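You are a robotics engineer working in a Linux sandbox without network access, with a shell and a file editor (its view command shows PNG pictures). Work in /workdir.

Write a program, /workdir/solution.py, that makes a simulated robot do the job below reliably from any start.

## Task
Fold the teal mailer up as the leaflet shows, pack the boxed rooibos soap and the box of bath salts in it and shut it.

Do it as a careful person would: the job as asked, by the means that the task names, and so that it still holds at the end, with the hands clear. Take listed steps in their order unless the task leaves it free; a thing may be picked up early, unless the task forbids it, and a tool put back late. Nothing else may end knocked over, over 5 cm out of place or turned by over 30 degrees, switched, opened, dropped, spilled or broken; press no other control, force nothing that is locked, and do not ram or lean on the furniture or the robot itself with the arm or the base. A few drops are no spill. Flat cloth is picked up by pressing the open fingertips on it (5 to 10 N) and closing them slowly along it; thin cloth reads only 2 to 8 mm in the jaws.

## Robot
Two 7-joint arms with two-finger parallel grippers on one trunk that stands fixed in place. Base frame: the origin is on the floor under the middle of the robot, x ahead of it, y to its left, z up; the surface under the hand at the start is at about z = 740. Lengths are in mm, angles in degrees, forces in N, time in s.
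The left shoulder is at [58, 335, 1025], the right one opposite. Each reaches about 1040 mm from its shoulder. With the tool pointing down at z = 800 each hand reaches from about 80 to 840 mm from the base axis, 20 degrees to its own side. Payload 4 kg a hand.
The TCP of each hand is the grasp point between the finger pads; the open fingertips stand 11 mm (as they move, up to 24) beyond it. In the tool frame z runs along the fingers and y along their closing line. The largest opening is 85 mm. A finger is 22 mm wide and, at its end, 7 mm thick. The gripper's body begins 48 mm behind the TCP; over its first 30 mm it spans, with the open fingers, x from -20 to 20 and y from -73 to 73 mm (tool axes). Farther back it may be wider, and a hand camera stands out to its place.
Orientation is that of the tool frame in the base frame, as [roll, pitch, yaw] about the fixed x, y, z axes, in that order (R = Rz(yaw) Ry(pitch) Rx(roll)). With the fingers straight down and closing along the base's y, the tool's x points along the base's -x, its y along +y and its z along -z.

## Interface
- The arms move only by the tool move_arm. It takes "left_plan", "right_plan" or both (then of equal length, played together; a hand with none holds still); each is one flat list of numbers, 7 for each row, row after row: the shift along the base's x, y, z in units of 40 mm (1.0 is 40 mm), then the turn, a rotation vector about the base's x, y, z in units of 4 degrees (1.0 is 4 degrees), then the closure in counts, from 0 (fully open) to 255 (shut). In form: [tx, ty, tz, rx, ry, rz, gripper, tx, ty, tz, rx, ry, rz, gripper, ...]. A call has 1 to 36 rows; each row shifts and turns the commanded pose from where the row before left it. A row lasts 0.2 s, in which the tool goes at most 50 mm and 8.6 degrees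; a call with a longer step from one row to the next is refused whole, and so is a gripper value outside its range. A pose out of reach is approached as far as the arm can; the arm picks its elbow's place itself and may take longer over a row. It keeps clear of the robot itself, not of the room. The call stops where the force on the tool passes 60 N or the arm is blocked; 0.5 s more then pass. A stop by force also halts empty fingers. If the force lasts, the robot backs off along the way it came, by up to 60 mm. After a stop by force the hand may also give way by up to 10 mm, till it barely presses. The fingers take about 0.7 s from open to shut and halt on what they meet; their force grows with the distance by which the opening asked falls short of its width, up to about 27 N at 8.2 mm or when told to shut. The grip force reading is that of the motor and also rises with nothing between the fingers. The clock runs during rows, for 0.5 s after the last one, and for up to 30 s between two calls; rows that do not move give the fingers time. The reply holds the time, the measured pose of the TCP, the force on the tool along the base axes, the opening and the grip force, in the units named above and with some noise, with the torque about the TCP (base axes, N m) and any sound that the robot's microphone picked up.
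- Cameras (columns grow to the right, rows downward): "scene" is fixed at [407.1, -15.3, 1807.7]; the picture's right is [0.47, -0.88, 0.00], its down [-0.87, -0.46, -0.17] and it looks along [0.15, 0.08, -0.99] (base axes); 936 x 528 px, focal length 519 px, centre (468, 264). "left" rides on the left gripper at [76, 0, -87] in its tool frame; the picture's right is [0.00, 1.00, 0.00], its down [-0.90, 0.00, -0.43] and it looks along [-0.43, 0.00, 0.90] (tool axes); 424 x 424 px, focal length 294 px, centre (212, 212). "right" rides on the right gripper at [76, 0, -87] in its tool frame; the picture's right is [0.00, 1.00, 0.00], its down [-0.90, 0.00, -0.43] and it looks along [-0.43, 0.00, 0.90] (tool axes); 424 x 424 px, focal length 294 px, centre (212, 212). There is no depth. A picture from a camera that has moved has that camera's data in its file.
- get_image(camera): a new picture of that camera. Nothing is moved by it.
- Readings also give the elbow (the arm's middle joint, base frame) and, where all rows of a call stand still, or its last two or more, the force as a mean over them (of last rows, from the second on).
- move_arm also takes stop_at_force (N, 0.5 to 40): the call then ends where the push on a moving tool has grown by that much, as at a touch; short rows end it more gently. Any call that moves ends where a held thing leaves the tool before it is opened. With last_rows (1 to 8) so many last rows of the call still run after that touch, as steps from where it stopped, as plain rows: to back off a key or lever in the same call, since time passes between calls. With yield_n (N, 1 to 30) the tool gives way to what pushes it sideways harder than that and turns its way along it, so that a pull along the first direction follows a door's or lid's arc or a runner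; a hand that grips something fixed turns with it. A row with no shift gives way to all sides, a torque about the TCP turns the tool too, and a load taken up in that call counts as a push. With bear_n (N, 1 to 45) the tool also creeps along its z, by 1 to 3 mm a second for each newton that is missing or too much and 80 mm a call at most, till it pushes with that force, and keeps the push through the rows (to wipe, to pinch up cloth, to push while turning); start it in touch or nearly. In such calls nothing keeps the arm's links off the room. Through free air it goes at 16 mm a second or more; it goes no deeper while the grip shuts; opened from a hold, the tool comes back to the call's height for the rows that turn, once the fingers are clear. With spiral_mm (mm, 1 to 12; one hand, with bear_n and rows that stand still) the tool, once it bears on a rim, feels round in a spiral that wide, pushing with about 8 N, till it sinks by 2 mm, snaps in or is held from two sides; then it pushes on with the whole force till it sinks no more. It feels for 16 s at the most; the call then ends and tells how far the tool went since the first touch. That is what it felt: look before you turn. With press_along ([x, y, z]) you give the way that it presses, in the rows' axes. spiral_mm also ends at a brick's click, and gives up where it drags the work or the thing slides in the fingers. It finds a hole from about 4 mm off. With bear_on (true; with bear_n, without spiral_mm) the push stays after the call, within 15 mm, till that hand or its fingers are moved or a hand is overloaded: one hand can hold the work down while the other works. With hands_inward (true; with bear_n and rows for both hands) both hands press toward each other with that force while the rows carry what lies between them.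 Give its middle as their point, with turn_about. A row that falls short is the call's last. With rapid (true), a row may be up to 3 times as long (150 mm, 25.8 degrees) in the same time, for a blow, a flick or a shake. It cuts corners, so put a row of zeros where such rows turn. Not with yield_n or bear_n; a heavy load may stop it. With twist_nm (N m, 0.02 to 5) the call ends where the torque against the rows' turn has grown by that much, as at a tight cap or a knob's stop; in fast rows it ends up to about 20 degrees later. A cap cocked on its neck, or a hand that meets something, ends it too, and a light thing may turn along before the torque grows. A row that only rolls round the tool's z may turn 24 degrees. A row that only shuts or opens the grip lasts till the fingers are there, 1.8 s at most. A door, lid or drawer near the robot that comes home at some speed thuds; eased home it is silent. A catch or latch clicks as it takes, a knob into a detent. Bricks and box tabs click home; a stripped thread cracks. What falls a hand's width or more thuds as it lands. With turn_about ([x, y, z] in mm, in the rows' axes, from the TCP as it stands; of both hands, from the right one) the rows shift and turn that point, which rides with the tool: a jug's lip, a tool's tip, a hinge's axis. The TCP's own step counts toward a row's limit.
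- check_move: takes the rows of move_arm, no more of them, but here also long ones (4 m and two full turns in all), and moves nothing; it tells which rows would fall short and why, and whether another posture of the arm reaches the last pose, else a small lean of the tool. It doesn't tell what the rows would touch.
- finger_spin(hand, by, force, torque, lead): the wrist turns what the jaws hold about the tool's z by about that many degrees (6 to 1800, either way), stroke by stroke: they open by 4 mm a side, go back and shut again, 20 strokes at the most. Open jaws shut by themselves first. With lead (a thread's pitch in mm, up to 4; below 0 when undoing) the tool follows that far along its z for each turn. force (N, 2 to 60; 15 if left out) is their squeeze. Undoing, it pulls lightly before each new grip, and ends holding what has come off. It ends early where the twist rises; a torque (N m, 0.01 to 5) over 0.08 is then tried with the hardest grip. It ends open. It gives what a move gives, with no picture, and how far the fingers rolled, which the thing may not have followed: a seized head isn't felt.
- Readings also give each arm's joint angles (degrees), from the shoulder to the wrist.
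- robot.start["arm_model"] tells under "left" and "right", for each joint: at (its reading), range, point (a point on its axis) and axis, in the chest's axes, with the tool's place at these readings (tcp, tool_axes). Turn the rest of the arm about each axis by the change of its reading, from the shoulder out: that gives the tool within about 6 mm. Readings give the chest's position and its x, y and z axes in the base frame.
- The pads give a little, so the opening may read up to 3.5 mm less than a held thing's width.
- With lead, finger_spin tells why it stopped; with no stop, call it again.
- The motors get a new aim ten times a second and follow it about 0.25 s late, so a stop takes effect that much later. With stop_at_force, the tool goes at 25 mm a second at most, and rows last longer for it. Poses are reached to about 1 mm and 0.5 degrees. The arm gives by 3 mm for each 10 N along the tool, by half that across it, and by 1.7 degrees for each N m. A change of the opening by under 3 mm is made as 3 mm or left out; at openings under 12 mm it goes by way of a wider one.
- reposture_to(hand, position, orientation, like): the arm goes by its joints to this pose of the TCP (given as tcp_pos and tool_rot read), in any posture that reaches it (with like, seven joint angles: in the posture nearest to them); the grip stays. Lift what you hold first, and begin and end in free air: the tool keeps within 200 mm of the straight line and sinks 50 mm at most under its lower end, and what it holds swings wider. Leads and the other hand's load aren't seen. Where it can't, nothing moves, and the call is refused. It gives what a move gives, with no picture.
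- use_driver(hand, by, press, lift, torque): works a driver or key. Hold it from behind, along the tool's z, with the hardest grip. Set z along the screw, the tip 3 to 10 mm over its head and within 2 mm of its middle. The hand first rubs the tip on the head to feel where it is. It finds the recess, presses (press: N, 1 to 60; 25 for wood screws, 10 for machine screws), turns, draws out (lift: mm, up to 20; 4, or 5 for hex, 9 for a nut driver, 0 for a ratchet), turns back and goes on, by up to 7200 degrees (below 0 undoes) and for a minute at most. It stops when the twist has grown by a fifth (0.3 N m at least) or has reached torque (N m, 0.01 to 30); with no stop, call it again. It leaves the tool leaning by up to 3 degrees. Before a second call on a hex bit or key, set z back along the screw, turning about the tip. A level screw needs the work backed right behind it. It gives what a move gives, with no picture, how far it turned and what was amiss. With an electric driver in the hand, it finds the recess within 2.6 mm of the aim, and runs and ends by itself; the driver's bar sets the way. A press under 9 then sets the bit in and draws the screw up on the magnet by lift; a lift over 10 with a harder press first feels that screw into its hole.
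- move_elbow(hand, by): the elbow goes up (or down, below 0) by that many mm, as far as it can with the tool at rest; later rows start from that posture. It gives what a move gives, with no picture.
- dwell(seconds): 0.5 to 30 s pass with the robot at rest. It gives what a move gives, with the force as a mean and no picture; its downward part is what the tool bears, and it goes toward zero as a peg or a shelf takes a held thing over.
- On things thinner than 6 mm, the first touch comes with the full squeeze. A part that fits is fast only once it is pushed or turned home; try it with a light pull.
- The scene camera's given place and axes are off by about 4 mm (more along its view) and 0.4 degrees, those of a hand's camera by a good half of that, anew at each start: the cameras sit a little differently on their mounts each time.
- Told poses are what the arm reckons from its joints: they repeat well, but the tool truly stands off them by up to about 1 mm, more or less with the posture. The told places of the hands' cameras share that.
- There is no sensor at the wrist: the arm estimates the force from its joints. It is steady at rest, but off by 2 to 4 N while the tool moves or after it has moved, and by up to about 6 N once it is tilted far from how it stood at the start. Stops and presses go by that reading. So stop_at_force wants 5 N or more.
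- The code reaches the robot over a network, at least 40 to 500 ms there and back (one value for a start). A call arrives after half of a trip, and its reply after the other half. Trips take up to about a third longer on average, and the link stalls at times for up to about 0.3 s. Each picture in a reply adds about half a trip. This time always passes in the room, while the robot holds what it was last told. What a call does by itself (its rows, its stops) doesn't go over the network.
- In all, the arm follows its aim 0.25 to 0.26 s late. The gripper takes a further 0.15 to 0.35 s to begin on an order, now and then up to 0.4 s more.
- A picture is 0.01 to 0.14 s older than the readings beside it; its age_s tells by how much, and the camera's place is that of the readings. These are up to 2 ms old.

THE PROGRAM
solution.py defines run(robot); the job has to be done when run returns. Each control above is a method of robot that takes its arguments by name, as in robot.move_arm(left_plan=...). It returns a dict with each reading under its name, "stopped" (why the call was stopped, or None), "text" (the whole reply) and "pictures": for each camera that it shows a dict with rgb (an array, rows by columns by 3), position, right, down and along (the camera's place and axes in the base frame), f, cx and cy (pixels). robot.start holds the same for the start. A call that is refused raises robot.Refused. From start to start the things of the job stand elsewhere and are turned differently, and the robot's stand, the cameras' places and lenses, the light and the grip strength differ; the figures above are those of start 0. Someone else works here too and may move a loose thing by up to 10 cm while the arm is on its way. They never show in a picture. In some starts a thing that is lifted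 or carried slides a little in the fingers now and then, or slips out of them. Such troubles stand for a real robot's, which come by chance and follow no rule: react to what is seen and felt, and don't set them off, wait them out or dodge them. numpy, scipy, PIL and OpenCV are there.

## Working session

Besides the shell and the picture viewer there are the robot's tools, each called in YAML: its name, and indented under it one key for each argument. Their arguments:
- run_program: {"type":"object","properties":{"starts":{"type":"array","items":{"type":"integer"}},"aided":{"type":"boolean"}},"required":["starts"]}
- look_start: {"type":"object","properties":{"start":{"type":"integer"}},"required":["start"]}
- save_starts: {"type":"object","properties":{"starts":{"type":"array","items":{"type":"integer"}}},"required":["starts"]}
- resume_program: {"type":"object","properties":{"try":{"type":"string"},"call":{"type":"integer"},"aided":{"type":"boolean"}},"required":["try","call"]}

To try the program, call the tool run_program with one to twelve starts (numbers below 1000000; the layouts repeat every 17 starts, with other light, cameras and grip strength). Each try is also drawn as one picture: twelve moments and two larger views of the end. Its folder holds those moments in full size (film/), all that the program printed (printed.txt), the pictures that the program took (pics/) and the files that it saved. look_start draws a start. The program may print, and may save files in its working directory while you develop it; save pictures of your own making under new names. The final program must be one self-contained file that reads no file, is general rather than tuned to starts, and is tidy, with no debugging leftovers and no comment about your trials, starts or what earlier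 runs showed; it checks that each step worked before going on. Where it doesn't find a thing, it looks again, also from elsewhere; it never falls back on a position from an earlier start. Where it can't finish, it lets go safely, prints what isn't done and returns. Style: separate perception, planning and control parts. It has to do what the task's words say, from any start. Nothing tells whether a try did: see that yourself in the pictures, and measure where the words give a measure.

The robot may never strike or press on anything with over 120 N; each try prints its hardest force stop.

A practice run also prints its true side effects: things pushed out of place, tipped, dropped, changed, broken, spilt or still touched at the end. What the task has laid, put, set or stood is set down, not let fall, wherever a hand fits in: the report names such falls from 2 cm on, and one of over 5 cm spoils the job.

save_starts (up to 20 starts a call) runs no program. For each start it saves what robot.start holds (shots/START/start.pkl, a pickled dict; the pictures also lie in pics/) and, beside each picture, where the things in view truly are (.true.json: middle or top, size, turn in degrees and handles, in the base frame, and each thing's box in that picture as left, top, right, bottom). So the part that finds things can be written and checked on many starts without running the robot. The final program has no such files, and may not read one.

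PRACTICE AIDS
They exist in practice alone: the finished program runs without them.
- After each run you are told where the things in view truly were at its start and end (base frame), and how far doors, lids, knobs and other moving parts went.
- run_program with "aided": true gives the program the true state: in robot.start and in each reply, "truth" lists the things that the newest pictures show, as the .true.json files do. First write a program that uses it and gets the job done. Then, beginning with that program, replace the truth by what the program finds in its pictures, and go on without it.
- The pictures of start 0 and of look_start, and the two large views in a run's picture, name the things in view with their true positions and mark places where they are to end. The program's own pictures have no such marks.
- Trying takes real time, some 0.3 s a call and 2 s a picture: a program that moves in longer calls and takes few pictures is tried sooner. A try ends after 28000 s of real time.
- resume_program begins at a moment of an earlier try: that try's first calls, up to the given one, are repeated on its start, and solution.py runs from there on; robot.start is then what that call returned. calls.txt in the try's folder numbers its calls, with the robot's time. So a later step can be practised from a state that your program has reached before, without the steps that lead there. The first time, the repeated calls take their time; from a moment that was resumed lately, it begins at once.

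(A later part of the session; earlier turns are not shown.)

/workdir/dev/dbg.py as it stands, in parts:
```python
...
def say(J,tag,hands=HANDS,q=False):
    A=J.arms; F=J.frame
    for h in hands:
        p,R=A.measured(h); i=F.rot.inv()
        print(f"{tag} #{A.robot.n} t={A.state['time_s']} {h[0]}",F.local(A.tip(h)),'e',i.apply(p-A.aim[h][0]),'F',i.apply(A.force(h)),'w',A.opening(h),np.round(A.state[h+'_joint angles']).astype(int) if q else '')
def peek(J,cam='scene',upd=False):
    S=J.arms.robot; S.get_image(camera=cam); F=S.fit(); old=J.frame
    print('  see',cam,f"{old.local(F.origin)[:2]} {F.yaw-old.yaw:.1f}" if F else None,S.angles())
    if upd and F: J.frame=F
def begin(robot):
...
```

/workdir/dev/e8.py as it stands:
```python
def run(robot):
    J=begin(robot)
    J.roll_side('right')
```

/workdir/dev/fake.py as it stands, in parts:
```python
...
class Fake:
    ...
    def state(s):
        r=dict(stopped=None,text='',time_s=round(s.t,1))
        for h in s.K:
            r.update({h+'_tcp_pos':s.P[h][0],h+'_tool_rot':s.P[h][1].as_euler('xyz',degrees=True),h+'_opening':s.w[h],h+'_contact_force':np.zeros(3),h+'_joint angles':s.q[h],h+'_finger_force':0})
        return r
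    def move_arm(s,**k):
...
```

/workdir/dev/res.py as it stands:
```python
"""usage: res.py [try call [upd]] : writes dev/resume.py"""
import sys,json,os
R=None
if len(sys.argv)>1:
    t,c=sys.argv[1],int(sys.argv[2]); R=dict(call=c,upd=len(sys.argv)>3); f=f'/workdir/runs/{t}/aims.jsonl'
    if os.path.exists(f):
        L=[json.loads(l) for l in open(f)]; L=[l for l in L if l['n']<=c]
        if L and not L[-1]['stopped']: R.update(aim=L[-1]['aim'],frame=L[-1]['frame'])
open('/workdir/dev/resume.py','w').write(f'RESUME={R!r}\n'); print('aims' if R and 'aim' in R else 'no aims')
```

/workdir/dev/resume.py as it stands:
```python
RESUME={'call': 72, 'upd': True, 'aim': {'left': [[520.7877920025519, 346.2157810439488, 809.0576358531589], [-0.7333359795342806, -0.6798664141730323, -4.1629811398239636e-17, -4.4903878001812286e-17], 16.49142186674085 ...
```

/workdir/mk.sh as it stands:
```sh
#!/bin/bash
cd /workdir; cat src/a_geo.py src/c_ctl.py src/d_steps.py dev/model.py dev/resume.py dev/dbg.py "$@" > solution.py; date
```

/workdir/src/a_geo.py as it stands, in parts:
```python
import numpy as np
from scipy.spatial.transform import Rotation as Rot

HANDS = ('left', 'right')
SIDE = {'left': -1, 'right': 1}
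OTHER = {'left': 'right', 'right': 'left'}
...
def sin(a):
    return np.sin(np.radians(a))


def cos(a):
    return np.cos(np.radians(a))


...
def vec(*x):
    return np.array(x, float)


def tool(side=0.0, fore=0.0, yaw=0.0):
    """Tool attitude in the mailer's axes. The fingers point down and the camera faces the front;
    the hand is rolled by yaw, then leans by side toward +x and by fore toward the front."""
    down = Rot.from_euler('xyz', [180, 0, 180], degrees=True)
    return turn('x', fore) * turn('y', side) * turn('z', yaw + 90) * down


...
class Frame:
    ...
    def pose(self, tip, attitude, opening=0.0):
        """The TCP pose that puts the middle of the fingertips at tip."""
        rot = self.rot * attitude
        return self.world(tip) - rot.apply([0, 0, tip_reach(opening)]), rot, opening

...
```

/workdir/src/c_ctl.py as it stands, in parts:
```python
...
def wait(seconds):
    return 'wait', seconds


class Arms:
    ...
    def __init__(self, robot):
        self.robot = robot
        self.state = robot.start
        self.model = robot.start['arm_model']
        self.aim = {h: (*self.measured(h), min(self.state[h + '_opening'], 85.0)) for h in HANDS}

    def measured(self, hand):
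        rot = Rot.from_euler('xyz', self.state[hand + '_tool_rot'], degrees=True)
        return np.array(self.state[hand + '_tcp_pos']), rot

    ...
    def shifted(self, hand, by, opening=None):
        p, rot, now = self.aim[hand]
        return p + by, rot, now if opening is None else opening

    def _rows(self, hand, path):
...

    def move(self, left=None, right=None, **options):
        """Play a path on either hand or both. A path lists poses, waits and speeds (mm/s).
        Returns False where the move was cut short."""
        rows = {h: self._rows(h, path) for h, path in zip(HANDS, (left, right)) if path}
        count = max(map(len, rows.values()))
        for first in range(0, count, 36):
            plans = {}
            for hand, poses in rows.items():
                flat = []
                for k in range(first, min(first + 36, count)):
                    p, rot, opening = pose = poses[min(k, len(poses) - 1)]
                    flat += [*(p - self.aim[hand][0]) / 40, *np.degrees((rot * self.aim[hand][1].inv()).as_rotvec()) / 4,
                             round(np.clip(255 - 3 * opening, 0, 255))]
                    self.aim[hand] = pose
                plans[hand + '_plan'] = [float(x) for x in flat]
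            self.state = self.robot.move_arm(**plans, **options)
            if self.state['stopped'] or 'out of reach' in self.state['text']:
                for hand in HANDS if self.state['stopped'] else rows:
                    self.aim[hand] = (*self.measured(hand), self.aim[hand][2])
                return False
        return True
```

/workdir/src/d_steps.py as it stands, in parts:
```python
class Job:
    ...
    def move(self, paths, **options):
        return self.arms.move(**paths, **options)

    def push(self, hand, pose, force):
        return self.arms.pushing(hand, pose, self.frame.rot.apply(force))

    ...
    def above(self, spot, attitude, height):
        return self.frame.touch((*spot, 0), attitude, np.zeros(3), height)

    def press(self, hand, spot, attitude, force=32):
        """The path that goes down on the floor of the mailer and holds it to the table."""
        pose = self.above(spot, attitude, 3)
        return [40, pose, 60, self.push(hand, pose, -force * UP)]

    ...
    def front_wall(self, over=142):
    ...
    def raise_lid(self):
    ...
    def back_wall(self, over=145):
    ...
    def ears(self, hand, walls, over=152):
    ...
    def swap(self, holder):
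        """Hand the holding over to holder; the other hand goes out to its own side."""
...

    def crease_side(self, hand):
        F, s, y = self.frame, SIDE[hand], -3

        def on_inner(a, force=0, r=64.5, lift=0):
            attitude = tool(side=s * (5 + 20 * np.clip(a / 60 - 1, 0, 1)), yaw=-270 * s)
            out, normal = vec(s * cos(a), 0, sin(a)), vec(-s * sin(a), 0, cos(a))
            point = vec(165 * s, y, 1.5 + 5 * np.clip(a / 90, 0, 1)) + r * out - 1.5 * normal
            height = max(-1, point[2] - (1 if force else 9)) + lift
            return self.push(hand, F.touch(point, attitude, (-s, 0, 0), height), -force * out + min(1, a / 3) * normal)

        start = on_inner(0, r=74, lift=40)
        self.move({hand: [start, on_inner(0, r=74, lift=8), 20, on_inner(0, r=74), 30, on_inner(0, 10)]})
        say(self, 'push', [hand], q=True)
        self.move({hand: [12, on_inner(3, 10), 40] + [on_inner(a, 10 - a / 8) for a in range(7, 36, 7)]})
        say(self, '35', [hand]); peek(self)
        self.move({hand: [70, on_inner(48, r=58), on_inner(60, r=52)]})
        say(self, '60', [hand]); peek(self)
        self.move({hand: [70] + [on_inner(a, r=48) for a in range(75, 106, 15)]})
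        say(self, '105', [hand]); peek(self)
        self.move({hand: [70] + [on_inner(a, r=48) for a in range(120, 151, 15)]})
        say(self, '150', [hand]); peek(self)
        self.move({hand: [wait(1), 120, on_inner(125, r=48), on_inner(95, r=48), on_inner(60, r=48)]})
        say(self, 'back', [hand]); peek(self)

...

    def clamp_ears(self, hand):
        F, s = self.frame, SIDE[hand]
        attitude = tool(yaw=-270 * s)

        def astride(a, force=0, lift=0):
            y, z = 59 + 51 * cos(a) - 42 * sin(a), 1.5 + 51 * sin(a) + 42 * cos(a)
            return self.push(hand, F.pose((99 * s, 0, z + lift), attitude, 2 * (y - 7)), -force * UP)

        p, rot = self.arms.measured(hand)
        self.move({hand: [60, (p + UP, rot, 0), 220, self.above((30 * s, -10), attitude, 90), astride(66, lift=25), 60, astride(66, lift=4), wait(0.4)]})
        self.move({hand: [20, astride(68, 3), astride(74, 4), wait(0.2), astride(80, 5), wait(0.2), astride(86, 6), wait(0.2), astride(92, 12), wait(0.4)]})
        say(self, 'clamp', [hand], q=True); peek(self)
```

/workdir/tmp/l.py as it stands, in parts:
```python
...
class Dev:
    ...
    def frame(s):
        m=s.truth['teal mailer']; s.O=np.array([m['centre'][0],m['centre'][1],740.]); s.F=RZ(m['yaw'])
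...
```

resume_program:
  try: "026_start0"
  call: 72
  aided: true

```text
start 0: the program ran to its end; ended at 172 s after 16 calls; force stops 0; side effects: gift mailer left front ear is still touched; gift mailer left back ear is still touched; gift mailer left dust is still touched; picture: runs/027_start0/film.png
truly, at the start (base frame, mm): teal mailer middle [577.0, 259.0, 741.0], turned -113.0 degrees; boxed rooibos soap middle [573.0, -173.0, 757.0], turned -58.0 degrees; teal mailer inside top [581.0, 257.0, 743.0], turned -113.0 degrees; box of bath salts middle [652.0, -125.0, 757.0], turned -58.0 degrees; teal mailer front wall middle [494.0, 295.0, 741.0], turned to 0.0 degrees (shut 90.0, open 0.0); toiletries board middle [612.0, -149.0, 744.0], turned -58.0 degrees; teal mailer left front ear middle [544.0, 405.0, 741.0], turned to -0.0 degrees (shut 90.0, open 0.0); teal mailer right front ear middle [447.0, 183.0, 741.0], turned to -0.0 degrees (shut 90.0, open 0.0); teal mailer left outer wall middle [629.0, 378.0, 741.0], turned to -0.0 degrees (shut 90.0, open 0.0); teal mailer right outer wall middle [525.0, 139.0, 741.0], turned to -0.0 degrees (shut 90.0, open 0.0); teal mailer back wall middle [660.0, 222.0, 741.0], turned to -0.0 degrees (shut 90.0, open 0.0); teal mailer left wall top middle [643.0, 410.0, 741.0], turned to 0.0 degrees (shut 90.0, open 0.0); teal mailer right wall top middle [512.0, 107.0, 741.0], turned to 0.0 degrees (shut 90.0, open 0.0); teal mailer left back ear middle [707.0, 334.0, 741.0], turned to 0.0 degrees (shut 90.0, open 0.0); teal mailer right back ear middle [611.0, 112.0, 741.0], turned to 0.0 degrees (shut 90.0, open 0.0); teal mailer left inner wall middle [657.0, 441.0, 741.0], turned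 to 0.0 degrees (shut 90.0, open 0.0)
truly, at the end (base frame, mm): teal mailer middle [515.0, 246.0, 741.0], turned -94.0 degrees; boxed rooibos soap middle [573.0, -173.0, 757.0], turned -58.0 degrees; teal mailer inside top [519.0, 245.0, 743.0], turned -94.0 degrees; box of bath salts middle [652.0, -125.0, 757.0], turned -58.0 degrees; teal mailer right wall top middle [509.0, 151.0, 804.0], turned to 91.1 degrees (shut 90.0, open 0.0); teal mailer right inner wall middle [509.0, 154.0, 773.0], turned to 88.3 degrees (shut 90.0, open 0.0); teal mailer right outer wall middle [509.0, 147.0, 773.0], turned to 89.6 degrees (shut 90.0, open 0.0); teal mailer right front ear middle [477.0, 153.0, 771.0], turned to 89.5 degrees (shut 90.0, open 0.0); teal mailer left back ear middle [555.0, 344.0, 771.0], turned to 77.6 degrees (shut 90.0, open 0.0); teal mailer left front ear middle [489.0, 346.0, 771.0], turned to 81.2 degrees (shut 90.0, open 0.0); teal mailer left outer wall middle [524.0, 375.0, 742.0], turned to 0.4 degrees (shut 90.0, open 0.0); teal mailer left lid wing middle [586.0, 352.0, 862.0], turned to -0.7 degrees (shut 90.0, open 0.0); teal mailer right lid wing middle [572.0, 131.0, 862.0], turned to -0.5 degrees (shut 90.0, open 0.0); teal mailer back wall middle [574.0, 242.0, 773.0], turned to 91.0 degrees (shut 90.0, open 0.0); teal mailer front wall middle [457.0, 249.0, 773.0], turned to 91.2 degrees (shut 90.0, open 0.0); teal mailer left inner wall middle [528.0, 444.0, 742.0], turned to -0.0 degrees (shut 90.0, open 0.0)
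truly, parts that move: teal mailer front wall turns from 90 (shut) to 0 (open) degrees: 0 at the start, 0 to 92.3 on the way, 91.2 at the end; teal mailer left front ear turns from 90 (shut) to 0 (open) degrees: -0 at the start, -0 to 85 on the way, 81.2 at the end; teal mailer right front ear turns from 90 (shut) to 0 (open) degrees: -0 at the start, -0 to 90.3 on the way, 89.5 at the end; teal mailer left outer wall turns from 90 (shut) to 0 (open) degrees: -0 at the start, -0 to 0.7 on the way, 0.4 at the end; teal mailer right outer wall turns from 90 (shut) to 0 (open) degrees: -0 at the start, -0 to 90.5 on the way, 89.6 at the end; teal mailer back wall turns from 90 (shut) to 0 (open) degrees: -0 at the start, -0 to 91.9 on the way, 91 at the end; teal mailer left wall top turns from 90 (shut) to 0 (open) degrees: 0 at the start, 0 to 0 on the way, -0 at the end; teal mailer right wall top turns from 90 (shut) to 0 (open) degrees: 0 at the start, 0 to 92.1 on the way, 91.1 at the end
up #73 t=154.2 r [81.3 17.1 64.7] e [ 0.6 -0.3 -1.3] F [0.3 0.2 0.7] w 47.3 [ 48  47  -5 108 -30 -27 -11]
  see scene [0.2 0. ] 0.1 bw=92 fw=92 lbe=81 lfe=84 lid=-7 rfe=89 riw=96 row=87 rwt=7
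  TXT ['stopped in row 7 (right hand): the held thing left the tool; the commanded pose is now the measured one']
60 #75 t=157.9 r [86.2 23.6 39.4] e [0. 0. 0.] F [-0.4 -0.   2.8] w 25.3 [ 95  75  71  82 -49  38 -36]
  see scene [-0.9  1.1] 0.4 bw=91 fw=91 lbe=81 lfe=85 lid=-6 rfe=90 riw=139 row=90 rwt=12
shut #77 t=160.2 r [92.5 25.  38.3] e [-2.5 -0.2  3.4] F [-1.4  0.3  6.2] w 14.7 
  see scene [0.9 1.8] 1.0 bw=91 fw=91 lbe=80 lfe=83 rfe=90 riw=130 row=90 rwt=38
down #79 t=163.1 r [95.4 25.6 34. ] e [-2.2  2.3 21. ] F [ 6.4 -4.5 32.2] w 9.2 
  see scene [0.8 1.8] 1.0 bw=91 fw=91 lbe=80 lfe=83 rfe=90 riw=120 row=90 rwt=59
down #81 t=165.1 r [95.3 26.3 25.4] e [-4.9  5.2 23.5] F [ 2.8 -0.2 33.2] w 9.2 
  see scene [0.8 1.8] 1.0 bw=91 fw=91 lbe=80 lfe=83 rfe=90 riw=119 row=90 rwt=61
down #83 t=167.2 r [95.4 26.1 21.7] e [-7.1  6.8 28.8] F [ 0.1  3.8 39.2] w 9.7 
  see scene [0.8 1.8] 1.0 bw=91 fw=91 lbe=80 lfe=83 rfe=90 riw=117 row=90 rwt=63
  TXT ['heard: click, click']
open #85 t=169.3 r [95.8 22.4 16.2] e [-6.8  4.4 17.7] F [-4.3  4.1 25.4] w 25.3 
  see scene [1.1 1. ] 0.7 bw=91 fw=91 lbe=79 lfe=83 rfe=90 riw=88 row=90 rwt=92
off #87 t=172.0 r [94.1 24.9 40. ] e [-0.4 -0.1 -0.1] F [ 0.9 -0.6  0.8] w 25.3 
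  see scene [2.6 0.4] 0.5 bw=91 fw=91 lbe=78 lfe=81 rfe=90 riw=88 row=90 rwt=91
```

```bash
cd /workdir && cp src/d_steps.py dev/old_steps1.py && python3 - <<'E'
s=open('src/c_ctl.py').read()
i=s.index("    def move(self, left")
s=s[:i]+'''    def move(self, left=None, right=None, carrying=False, **options):
        """Play a path on either hand or both. A path lists poses, waits and speeds (mm/s).
        Returns False where the move was cut short."""
        rows = {h: self._rows(h, path) for h, path in zip(HANDS, (left, right)) if path}
        first, count = 0, max(map(len, rows.values()))
        while first < count:
            plans = {}
            for hand, poses in rows.items():
                flat = []
                for k in range(first, min(first + 36, count)):
                    p, rot, opening = pose = poses[min(k, len(poses) - 1)]
                    flat += [*(p - self.aim[hand][0]) / 40, *np.degrees((rot * self.aim[hand][1].inv()).as_rotvec()) / 4,
                             round(np.clip(255 - 3 * opening, 0, 255))]
                    self.aim[hand] = pose
                plans[hand + '_plan'] = [float(x) for x in flat]
            self.state = self.robot.move_arm(**plans, **options)
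            self.heard += self.state['text'].count('click')
            why = self.state['stopped']
            if why and 'left the tool' in why and not carrying:
                done = first + int(re.search(r'stopped in row (\\d+)', self.state['text']).group(1))
                rest = {h: rows[h][min(done, len(rows[h])) - 1:] if h in rows else [self.aim[h]] for h in HANDS}
                self.settle(HANDS)
                return self.move(**rest, **options)
            if why or 'out of reach' in self.state['text']:
                self.settle(HANDS if why else rows)
                return False
            first += 36
        return True

    def settle(self, hands):
        for hand in hands:
            self.aim[hand] = (*self.measured(hand), self.aim[hand][2])
'''
s=s.replace("        self.state = robot.start\n","        self.state = robot.start\n        self.heard = 0\n")
open('src/c_ctl.py','w').write(s)
s=open('src/a_geo.py').read()
s=s.replace("import numpy as np\n","import re\n\nimport numpy as np\n")
open('src/a_geo.py','w').write(s)

s=open('src/d_steps.py').read()
i=s.index("    def crease_side(self"); j=s.index("    def clamp_ears")
s=s[:i]+'''    def jaws(self, hand, x, y, z, opening, lean=0, fore=0, force=(0, 0)):
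        """The open hand on its own side of the mailer, its outer fingertip's inner edge x from the middle."""
        s = SIDE[hand]
        attitude = tool(side=s * lean, fore=fore, yaw=-180 * s)
        across = attitude.apply((0, 1, 0))
        tip = vec(s * x, y, z) - across * np.sign(across[0]) * s * opening / 2
        return self.push(hand, self.frame.pose(tip, attitude, opening), vec(s * force[0], 0, force[1]))

    def raise_side(self, hand):
        y = -32

        def on_end(a, r, push=0, drop=1, opening=85):
            force = -push * vec(cos(a), sin(a)) + min(1, a / 3) * vec(-sin(a), cos(a))
            return self.jaws(hand, 165 + r * cos(a) + 1.5 * sin(a), y, max(-0.5, r * sin(a) - drop), opening, 5, force=force)

        def pinched(b, opening=0):
            return self.jaws(hand, 98.2 + 69 * cos(b) + opening / 2, y, 41 + 69 * sin(b), opening)

        self.move({hand: [on_end(0, 77, drop=-60), on_end(0, 77, drop=-8), 20, on_end(0, 77), 30, on_end(0, 68, 10)]})
        say(self, 'push', [hand], q=True)
        self.move({hand: [12, on_end(3, 68, 10), 45] + [on_end(a, 68, 9 - a / 10) for a in range(9, 52, 7)]})
        say(self, '51', [hand]); peek(self)
        self.move({hand: [100, on_end(35, 76), on_end(15, 79), on_end(3, 77)]})
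        say(self, 'under', [hand]); peek(self)
        self.move({hand: [70] + [on_end(a, 68, drop=18, opening=w) for a, w in ((18, 85), (30, 85), (42, 80), (52, 75), (62, 68))]
                   + [pinched(0, 60), pinched(0), wait(0.6)]})
        say(self, 'pinch', [hand]); peek(self)
        self.move({hand: [60] + [pinched(b) for b in range(10, 81, 10)] + [wait(0.6)]})
        say(self, 'lifted', [hand]); peek(self)
        self.move({hand: [100, pinched(55), pinched(55, 70), wait(0.6), 220, self.jaws(hand, 205, y, 135, 70)]})
        say(self, 'off', [hand]); peek(self)

    def roll_side(self, hand):
        def jaws(x, z, lean, opening, press=0):
            return self.jaws(hand, x, 25, z, opening, lean, 40, (0, -press))

        def by_inner(x, z, lean, opening):
            return jaws(x + opening * cos(lean), z - opening * sin(lean) * cos(40), lean, opening)

        self.move({hand: [by_inner(215, 120, 30, 55), by_inner(200, 76, 45, 55), 90, by_inner(175, 76, 45, 55), by_inner(150, 91, 45, 55)]})
        say(self, 'near', [hand], q=True); peek(self)
        self.move({hand: [90, by_inner(118, 104, 45, 55), by_inner(90, 106, 45, 55), by_inner(72, 96, 42, 52), by_inner(61, 76, 30, 46)]})
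        say(self, 'up', [hand], q=True); peek(self)
        self.move({hand: [40, jaws(100, 55, 14, 42), jaws(100, 50, 0, 39), jaws(100, 41, 0, 32), jaws(100, 34, 0, 25), jaws(100, 26, 0, 18)]})
        say(self, '60', [hand], q=True); peek(self)
        self.move({hand: [20, jaws(96, 23, 0, 0), wait(1)]})
        say(self, 'shut', [hand]); peek(self)
        self.move({hand: [25, jaws(96, 19, 0, 0, 33), wait(0.2)]})
        say(self, 'down', [hand]); peek(self)
        self.move({hand: [self.arms.shifted(hand, np.zeros(3), 25), wait(0.6)]})
        say(self, 'open', [hand]); peek(self)
        self.move({hand: [60, jaws(107, 30, 0, 25), 200, jaws(107, 100, 0, 25)]})
        say(self, 'off', [hand]); peek(self)

'''+s[j:]
s+='''
    def unclamp(self, hand):
        """Take the hand off the ears and hand the holding over to the other one."""
        F, s, holder = self.frame, SIDE[hand], OTHER[hand]
        spot, attitude = (-30 * s, -12), tool(side=-18 * s, yaw=270 * s)
        ready = self.jaws(hand, 242, -32, 95, 85, 5)
        self.move({hand: [60, F.pose((99 * s, -5, 75), tool(yaw=-270 * s), 30), 220, F.pose((140 * s, -20, 95), tool(yaw=-270 * s), 30), ready],
                   holder: [wait(1), self.above((-60 * s, -20), tool(side=-18 * s, fore=10, yaw=240 * s), 100), self.above(spot, attitude, 90),
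                            self.above(spot, attitude, 8), *self.press(holder, spot, attitude)]})
        say(self, 'swap', q=True); peek(self, upd=True)
'''
open('src/d_steps.py','w').write(s)
open('dev/e8.py','w').write('''def run(robot):
    J=begin(robot)
    J.move(dict(right=[J.jaws('right',107,25,100,25,0,40)]))
    J.unclamp('left')
    J.raise_side('left')
    J.roll_side('left')
''')
open('dev/e9.py','w').write('''def run(robot):
    J=begin(robot)
    J.front_wall(); J.raise_lid()
    J.back_wall()
    walls={-1:78,1:72}
    J.ears('left',walls)
    J.swap('left')
    J.ears('right',walls)
    J.raise_side('right'); J.clamp_ears('left'); J.roll_side('right')
    J.unclamp('left')
    J.raise_side('left')
    J.roll_side('left')
''')
E
python3 dev/res.py 027_start0 88 upd; ./mk.sh dev/e9.py;  python3 dev/fake.py 0 514 244; ./mk.sh dev/e8.py
```

```text
aims
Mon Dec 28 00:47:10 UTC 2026
  !! roll_side:386 left short 0 margin J4=5 [-26  49 -34 140 -23 -49  34]
  !! roll_side:388 left short 0 margin J4=5 [-26  49 -33 140 -22 -49  34]
  !! roll_side:390 left short 0 margin J4=4 [-26  54 -32 141 -19 -54  33]
  !! roll_side:392 left short 0 margin J4=4 [-26  54 -32 141 -19 -54  33]
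  !! roll_side:394 left short 0 margin J4=4 [-28  32 -34 139 -29 -31  36]
time 168.6
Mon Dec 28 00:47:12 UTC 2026
```

resume_program:
  try: "027_start0"
  call: 88
  aided: true

```text
start 0: the program ran to its end; ended at 215 s after 28 calls; force stops 0; side effects: gift mailer is still touched; picture: runs/028_start0/film.png
truly, at the start (base frame, mm): teal mailer middle [577.0, 259.0, 741.0], turned -113.0 degrees; boxed rooibos soap middle [573.0, -173.0, 757.0], turned -58.0 degrees; teal mailer inside top [581.0, 257.0, 743.0], turned -113.0 degrees; box of bath salts middle [652.0, -125.0, 757.0], turned -58.0 degrees; teal mailer front wall middle [494.0, 295.0, 741.0], turned to 0.0 degrees (shut 90.0, open 0.0); toiletries board middle [612.0, -149.0, 744.0], turned -58.0 degrees; teal mailer left front ear middle [544.0, 405.0, 741.0], turned to -0.0 degrees (shut 90.0, open 0.0); teal mailer right front ear middle [447.0, 183.0, 741.0], turned to -0.0 degrees (shut 90.0, open 0.0); teal mailer left outer wall middle [629.0, 378.0, 741.0], turned to -0.0 degrees (shut 90.0, open 0.0); teal mailer right outer wall middle [525.0, 139.0, 741.0], turned to -0.0 degrees (shut 90.0, open 0.0); teal mailer back wall middle [660.0, 222.0, 741.0], turned to -0.0 degrees (shut 90.0, open 0.0); teal mailer left wall top middle [643.0, 410.0, 741.0], turned to 0.0 degrees (shut 90.0, open 0.0); teal mailer right wall top middle [512.0, 107.0, 741.0], turned to 0.0 degrees (shut 90.0, open 0.0); teal mailer left back ear middle [707.0, 334.0, 741.0], turned to 0.0 degrees (shut 90.0, open 0.0); teal mailer right back ear middle [611.0, 112.0, 741.0], turned to 0.0 degrees (shut 90.0, open 0.0); teal mailer left inner wall middle [657.0, 441.0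, 741.0], turned to 0.0 degrees (shut 90.0, open 0.0)
truly, at the end (base frame, mm): teal mailer middle [515.0, 247.0, 741.0], turned -94.0 degrees; boxed rooibos soap middle [573.0, -173.0, 757.0], turned -58.0 degrees; box of bath salts middle [652.0, -125.0, 757.0], turned -58.0 degrees; teal mailer left inner wall middle [523.0, 357.0, 814.0], turned to 40.9 degrees (shut 90.0, open 0.0); teal mailer right front ear middle [476.0, 154.0, 772.0], turned to 89.5 degrees (shut 90.0, open 0.0); teal mailer right outer wall middle [509.0, 148.0, 773.0], turned to 89.5 degrees (shut 90.0, open 0.0); teal mailer front wall middle [456.0, 251.0, 773.0], turned to 88.7 degrees (shut 90.0, open 0.0); teal mailer left lid wing middle [593.0, 352.0, 862.0], turned to -0.6 degrees (shut 90.0, open 0.0); teal mailer right wall top middle [509.0, 152.0, 804.0], turned to 90.9 degrees (shut 90.0, open 0.0); teal mailer back wall middle [576.0, 243.0, 773.0], turned to 87.5 degrees (shut 90.0, open 0.0); teal mailer left back ear middle [556.0, 342.0, 773.0], turned to 84.8 degrees (shut 90.0, open 0.0); teal mailer left front ear middle [488.0, 346.0, 772.0], turned to 85.7 degrees (shut 90.0, open 0.0); teal mailer left outer wall middle [523.0, 365.0, 766.0], turned to 50.6 degrees (shut 90.0, open 0.0); teal mailer lid middle [586.0, 242.0, 861.0], turned to -6.2 degrees (shut 90.0, open 0.0); teal mailer right lid wing middle [578.0, 132.0, 862.0], turned to -0.5 degrees (shut 90.0, open 0.0); teal mailer tuck flap middle [598.0, 241.0, 946.0], turned to 0.9 degrees (shut 90.0, open 0.0)
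truly, parts that move: teal mailer front wall turns from 90 (shut) to 0 (open) degrees: 0 at the start, 0 to 92.3 on the way, 88.7 at the end; teal mailer left front ear turns from 90 (shut) to 0 (open) degrees: -0 at the start, -0 to 89.6 on the way, 85.7 at the end; teal mailer right front ear turns from 90 (shut) to 0 (open) degrees: -0 at the start, -0 to 90.3 on the way, 89.5 at the end; teal mailer left outer wall turns from 90 (shut) to 0 (open) degrees: -0 at the start, -0 to 90.1 on the way, 50.6 at the end; teal mailer right outer wall turns from 90 (shut) to 0 (open) degrees: -0 at the start, -0 to 90.5 on the way, 89.5 at the end; teal mailer back wall turns from 90 (shut) to 0 (open) degrees: -0 at the start, -0 to 91.9 on the way, 87.5 at the end; teal mailer left wall top turns from 90 (shut) to 0 (open) degrees: 0 at the start, 0 to 98.4 on the way, 54.7 at the end; teal mailer right wall top turns from 90 (shut) to 0 (open) degrees: 0 at the start, 0 to 92.1 on the way, 90.9 at the end
4] e [-6.3  1.   0.7] F [-9.3 -0.9  3. ] w 85.6 [ -2  45  23 105 -34  39  50]
51 #93 t=184.2 l [-166.9  -32.    54.3] e [-2.8  0.7  0.2] F [-4.9 -1.1  2. ] w 85.1 
  see scene [ 0.1 -0. ] 0.2 bw=91 fw=90 lbe=78 lfe=81 liw=25 lwt=25 lid=-6 rfe=90 riw=88 row=90 rwt=91
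under #95 t=186.1 l [-199.3  -31.5    6. ] e [ 0.3  0.4 -1.3] F [ 0.5 -0.4  0.8] w 85.1 
  see scene [ 0.1 -0.1] 0.2 bw=91 fw=90 lbe=78 lfe=81 liw=7 lwt=7 lid=-6 rfe=90 riw=88 row=90 rwt=91
pinch #97 t=189.4 l [-165.4  -32.5   40.2] e [ 1.7 -0.5 -0.6] F [ 3.1 -0.3  1.3] w 3.3 
  see scene [-0.1 -0.1] 0.2 bw=91 fw=90 lbe=78 lfe=81 liw=31 low=6 lwt=52 lid=-6 rfe=90 riw=88 row=90 rwt=91
lifted #99 t=194.1 l [-110.7  -32.1  108.3] e [-0.4 -0.1 -0.6] F [-1.3 -1.8 -8.3] w 2.9 
  see scene [-0.7 -0.1] 0.2 bw=87 fw=89 lbe=88 lfe=88 liw=2 low=76 lwt=8 lid=-6 rfe=90 riw=88 row=90 rwt=91
off #101 t=196.6 l [-171.1  -32.3  134.9] e [-1.1 -0.3 -0.4] F [ 0.1  0.2 -0.4] w 70.8 
  see scene [-1.5  0. ] -0.2 bw=87 fw=89 lfe=84 liw=13 low=36 lwt=22 lid=-6 rfe=90 riw=88 row=90 rwt=91
near #103 t=200.0 l [-169.9   12.8   75.3] e [-0.3  0.4 -0.8] F [-0.3 -4.2  0.8] w 55.7 [-60  57 -26 100 -45  51 100]
  see scene [-1.5  0. ] -0.2 bw=87 fw=89 lbe=84 lfe=86 liw=13 low=49 lwt=26 lid=-6 rfe=90 riw=88 row=90 rwt=91
up #105 t=202.8 l [-81.1  17.6  66.7] e [-0.2  0.1 -0.5] F [-0.3 -1.1  2.8] w 46.4 [-65  58 -52 124 -80   5 129]
  see scene [-1.5  0. ] -0.2 bw=87 fw=89 lbe=90 lfe=90 liw=27 low=89 lwt=63 lid=-6 rfe=90 riw=88 row=90 rwt=91
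60 #107 t=206.6 l [-89.5  24.7  30.3] e [ 1.4 -0.3  4. ] F [ 1.9 -3.7 10.8] w 23.5 [-46  68 -65 139 -40 -62  70]
  see scene [-0.5  0.3] -0.2 bw=88 fw=89 lbe=90 lfe=90 liw=62 low=90 lwt=98 lid=-6 rfe=90 riw=88 row=90 rwt=91
shut #109 t=208.9 l [-90.3  24.7  30.4] e [ 5.4 -0.5  7.3] F [ 5.7 -5.1 17.8] w 22.4 
  see scene [-0.7  0.3] -0.2 bw=88 fw=89 lbe=89 lfe=90 liw=66 low=89 lwt=96 lid=-6 rfe=90 riw=88 row=90 rwt=91
down #111 t=211.0 l [-89.4  25.   25.1] e [ 6.9  4.2 24. ] F [ 7.1 -4.2 48.6] w 24.0 
  see scene [-0.9  0.3] -0.3 bw=88 fw=89 lbe=90 lfe=90 liw=69 low=89 lwt=93 lid=-6 rfe=90 riw=88 row=90 rwt=91
open #113 t=213.2 l [-89.1  20.6  16.2] e [ 7.4  1.  15.8] F [ 4.9 -4.  35.8] w 27.5 
  see scene [-1.3  0.2] -0.2 bw=88 fw=89 lbe=90 lfe=90 liw=73 low=90 lwt=90 lid=-6 rfe=90 riw=88 row=90 rwt=91
off #115 t=215.1 l [-94.3  24.3  98.2] e [ 0.4 -0.7 -1.8] F [-0.3 -0.8 -0.4] w 24.9 
  see scene [-1.5  0. ] -0.2 bw=88 fw=89 lbe=85 lfe=86 liw=41 low=51 lid=-6 rfe=90 riw=88 row=90 rwt=91
```

```bash
cd /workdir && python3 - <<'E'
s=open('src/d_steps.py').read()
i=s.index("        self.move({hand: [40, jaws(100, 55, 14, 42), jaws(100, 50, 0, 39)"); j=s.index("        self.move({hand: [25, jaws(96, 19")
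s=s[:i]+'''        self.move({hand: [40, jaws(100, 55, 12, 42), jaws(100, 50, 0, 38), jaws(100, 43, 0, 32), jaws(100, 40, 0, 25), jaws(100, 40, 0, 18),
                          jaws(96, 41, 0, 0), wait(0.8)]})
        say(self, 'shut', [hand], q=True); peek(self)
        self.move({hand: [jaws(101, 41, 0, 16), wait(0.4), 50, jaws(101, 25, 0, 16), jaws(96, 25, 0, 0), wait(0.8)]})
        say(self, 'shut2', [hand]); peek(self)
'''+s[j:]
s=s.replace("return self.jaws(hand, 98.2 + 69 * cos(b) + opening / 2, y, 41 + 69 * sin(b), opening)","return self.jaws(hand, 98.2 + 70 * cos(b) + opening / 2, y, 40 + 66 * sin(b), opening)")
open('src/d_steps.py','w').write(s)
open('dev/e8.py','w').write('''def run(robot):
    J=begin(robot)
    J.roll_side('left')
''')
E
python3 dev/res.py 028_start0 102 upd; ./mk.sh dev/e8.py
```

```text
aims
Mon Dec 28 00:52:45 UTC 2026
```

resume_program:
  try: "028_start0"
  call: 102
  aided: true

```text
start 0: the program ran to its end; ended at 218 s after 14 calls; force stops 0; side effects: gift mailer is still touched; picture: runs/029_start0/film.png
truly, at the start (base frame, mm): teal mailer middle [577.0, 259.0, 741.0], turned -113.0 degrees; boxed rooibos soap middle [573.0, -173.0, 757.0], turned -58.0 degrees; teal mailer inside top [581.0, 257.0, 743.0], turned -113.0 degrees; box of bath salts middle [652.0, -125.0, 757.0], turned -58.0 degrees; teal mailer front wall middle [494.0, 295.0, 741.0], turned to 0.0 degrees (shut 90.0, open 0.0); toiletries board middle [612.0, -149.0, 744.0], turned -58.0 degrees; teal mailer left front ear middle [544.0, 405.0, 741.0], turned to -0.0 degrees (shut 90.0, open 0.0); teal mailer right front ear middle [447.0, 183.0, 741.0], turned to -0.0 degrees (shut 90.0, open 0.0); teal mailer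 left outer wall middle [629.0, 378.0, 741.0], turned to -0.0 degrees (shut 90.0, open 0.0); teal mailer right outer wall middle [525.0, 139.0, 741.0], turned to -0.0 degrees (shut 90.0, open 0.0); teal mailer back wall middle [660.0, 222.0, 741.0], turned to -0.0 degrees (shut 90.0, open 0.0); teal mailer left wall top middle [643.0, 410.0, 741.0], turned to 0.0 degrees (shut 90.0, open 0.0); teal mailer right wall top middle [512.0, 107.0, 741.0], turned to 0.0 degrees (shut 90.0, open 0.0); teal mailer left back ear middle [707.0, 334.0, 741.0], turned to 0.0 degrees (shut 90.0, open 0.0); teal mailer right back ear middle [611.0, 112.0, 741.0], turned to 0.0 degrees (shut 90.0, open 0.0); teal mailer left inner wall middle [657.0, 441.0, 741.0], turned to 0.0 degrees (shut 90.0, open 0.0)
truly, at the end (base frame, mm): teal mailer middle [515.0, 247.0, 741.0], turned -94.0 degrees; boxed rooibos soap middle [573.0, -173.0, 757.0], turned -58.0 degrees; teal mailer inside top [519.0, 246.0, 743.0], turned -94.0 degrees; box of bath salts middle [652.0, -125.0, 757.0], turned -58.0 degrees; teal mailer left wall top middle [522.0, 342.0, 805.0], turned to 81.6 degrees (shut 90.0, open 0.0); teal mailer right inner wall middle [509.0, 156.0, 773.0], turned to 88.5 degrees (shut 90.0, open 0.0); teal mailer left lid wing middle [590.0, 352.0, 862.0], turned to -0.6 degrees (shut 90.0, open 0.0); teal mailer right outer wall middle [509.0, 148.0, 773.0], turned to 89.6 degrees (shut 90.0, open 0.0); teal mailer front wall middle [456.0, 251.0, 773.0], turned to 89.0 degrees (shut 90.0, open 0.0); teal mailer right wall top middle [509.0, 152.0, 804.0], turned to 90.9 degrees (shut 90.0, open 0.0); teal mailer back wall middle [575.0, 243.0, 773.0], turned to 88.9 degrees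 (shut 90.0, open 0.0); teal mailer left inner wall middle [521.0, 338.0, 774.0], turned to 97.7 degrees (shut 90.0, open 0.0); teal mailer left outer wall middle [522.0, 345.0, 773.0], turned to 89.6 degrees (shut 90.0, open 0.0); teal mailer left back ear middle [555.0, 339.0, 772.0], turned to 89.5 degrees (shut 90.0, open 0.0); teal mailer left front ear middle [488.0, 344.0, 772.0], turned to 89.5 degrees (shut 90.0, open 0.0); teal mailer lid middle [582.0, 242.0, 861.0], turned to -6.2 degrees (shut 90.0, open 0.0)
truly, parts that move: teal mailer front wall turns from 90 (shut) to 0 (open) degrees: 0 at the start, 0 to 91.2 on the way, 89 at the end; teal mailer left front ear turns from 90 (shut) to 0 (open) degrees: -0 at the start, -0 to 89.5 on the way, 89.5 at the end; teal mailer right front ear turns from 90 (shut) to 0 (open) degrees: -0 at the start, -0 to -0 on the way, -0 at the end; teal mailer left outer wall turns from 90 (shut) to 0 (open) degrees: -0 at the start, -0 to 89.7 on the way, 89.6 at the end; teal mailer right outer wall turns from 90 (shut) to 0 (open) degrees: -0 at the start, -0 to 89.6 on the way, 89.6 at the end; teal mailer back wall turns from 90 (shut) to 0 (open) degrees: -0 at the start, -0 to 91 on the way, 88.9 at the end; teal mailer left wall top turns from 90 (shut) to 0 (open) degrees: 0 at the start, 0 to 90.1 on the way, 81.6 at the end; teal mailer right wall top turns from 90 (shut) to 0 (open) degrees: 0 at the start, 0 to 91.1 on the way, 90.9 at the end
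near #103 t=200.0 l [-169.4   12.5   75.1] e [ 0.2 -0.  -1. ] F [-0.7 -4.8  0.2] w 55.7 [-60  57 -26 100 -45  52 100]
  see scene [0. 0.] 0.0 bw=87 fw=89 lbe=84 lfe=85 liw=13 low=48 lwt=26 lid=-6 riw=88 row=90 rwt=91
up #105 t=202.8 l [-81.6  17.5  66.8] e [-0.6 -0.2 -0.5] F [-1.  -1.   3.4] w 46.4 [-66  59 -53 124 -80   4 130]
  see scene [0. 0.] 0.0 bw=87 fw=89 lbe=90 lfe=90 liw=27 low=89 lwt=63 lid=-6 riw=88 row=90 rwt=91
shut #107 t=206.8 l [-91.8  24.9  42.2] e [ 3.9 -0.3  1.2] F [ 6.6 -2.3  5.4] w 17.6 [-49  68 -70 138 -44 -62  76]
  see scene [0. 0.] 0.0 bw=88 fw=89 lbe=89 lfe=90 liw=74 low=89 lwt=90 lid=-6 riw=88 row=90 rwt=91
shut2 #109 t=209.7 l [-91.4  25.   36.9] e [ 4.3 -0.4 11.7] F [ 6.6 -6.5 26.1] w 19.1 
  see scene [0. 0.] 0.0 bw=88 fw=89 lbe=89 lfe=90 liw=76 low=89 lwt=88 lid=-6 riw=88 row=90 rwt=91
down #111 t=212.6 l [-91.6  25.1  19.8] e [ 5.3  4.3 19.3] F [ 5.8 -1.9 40.9] w 17.6 
  see scene [0. 0.] 0.0 bw=88 fw=89 lbe=90 lfe=90 liw=96 low=89 lwt=75 lid=-6 riw=88 row=90 rwt=91
open #113 t=215.9 l [-95.3  24.   20.9] e [ 2.   3.8 20.4] F [-0.1 -3.5  0. ] w 24.9 
  see scene [0. 0.] 0.0 bw=88 fw=89 lbe=90 lfe=90 liw=104 low=90 lwt=75 lid=-6 riw=88 row=90 rwt=91
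  TXT ['heard: click, click']
off #115 t=217.8 l [-94.9  25.   99.5] e [-0.2  0.  -0.6] F [ 1.7 -1.2 -0.4] w 24.9 
  see scene [0. 0.] 0.0 bw=89 fw=89 lbe=90 lfe=90 liw=98 low=90 lwt=82 lid=-6 riw=88 row=90 rwt=91
```

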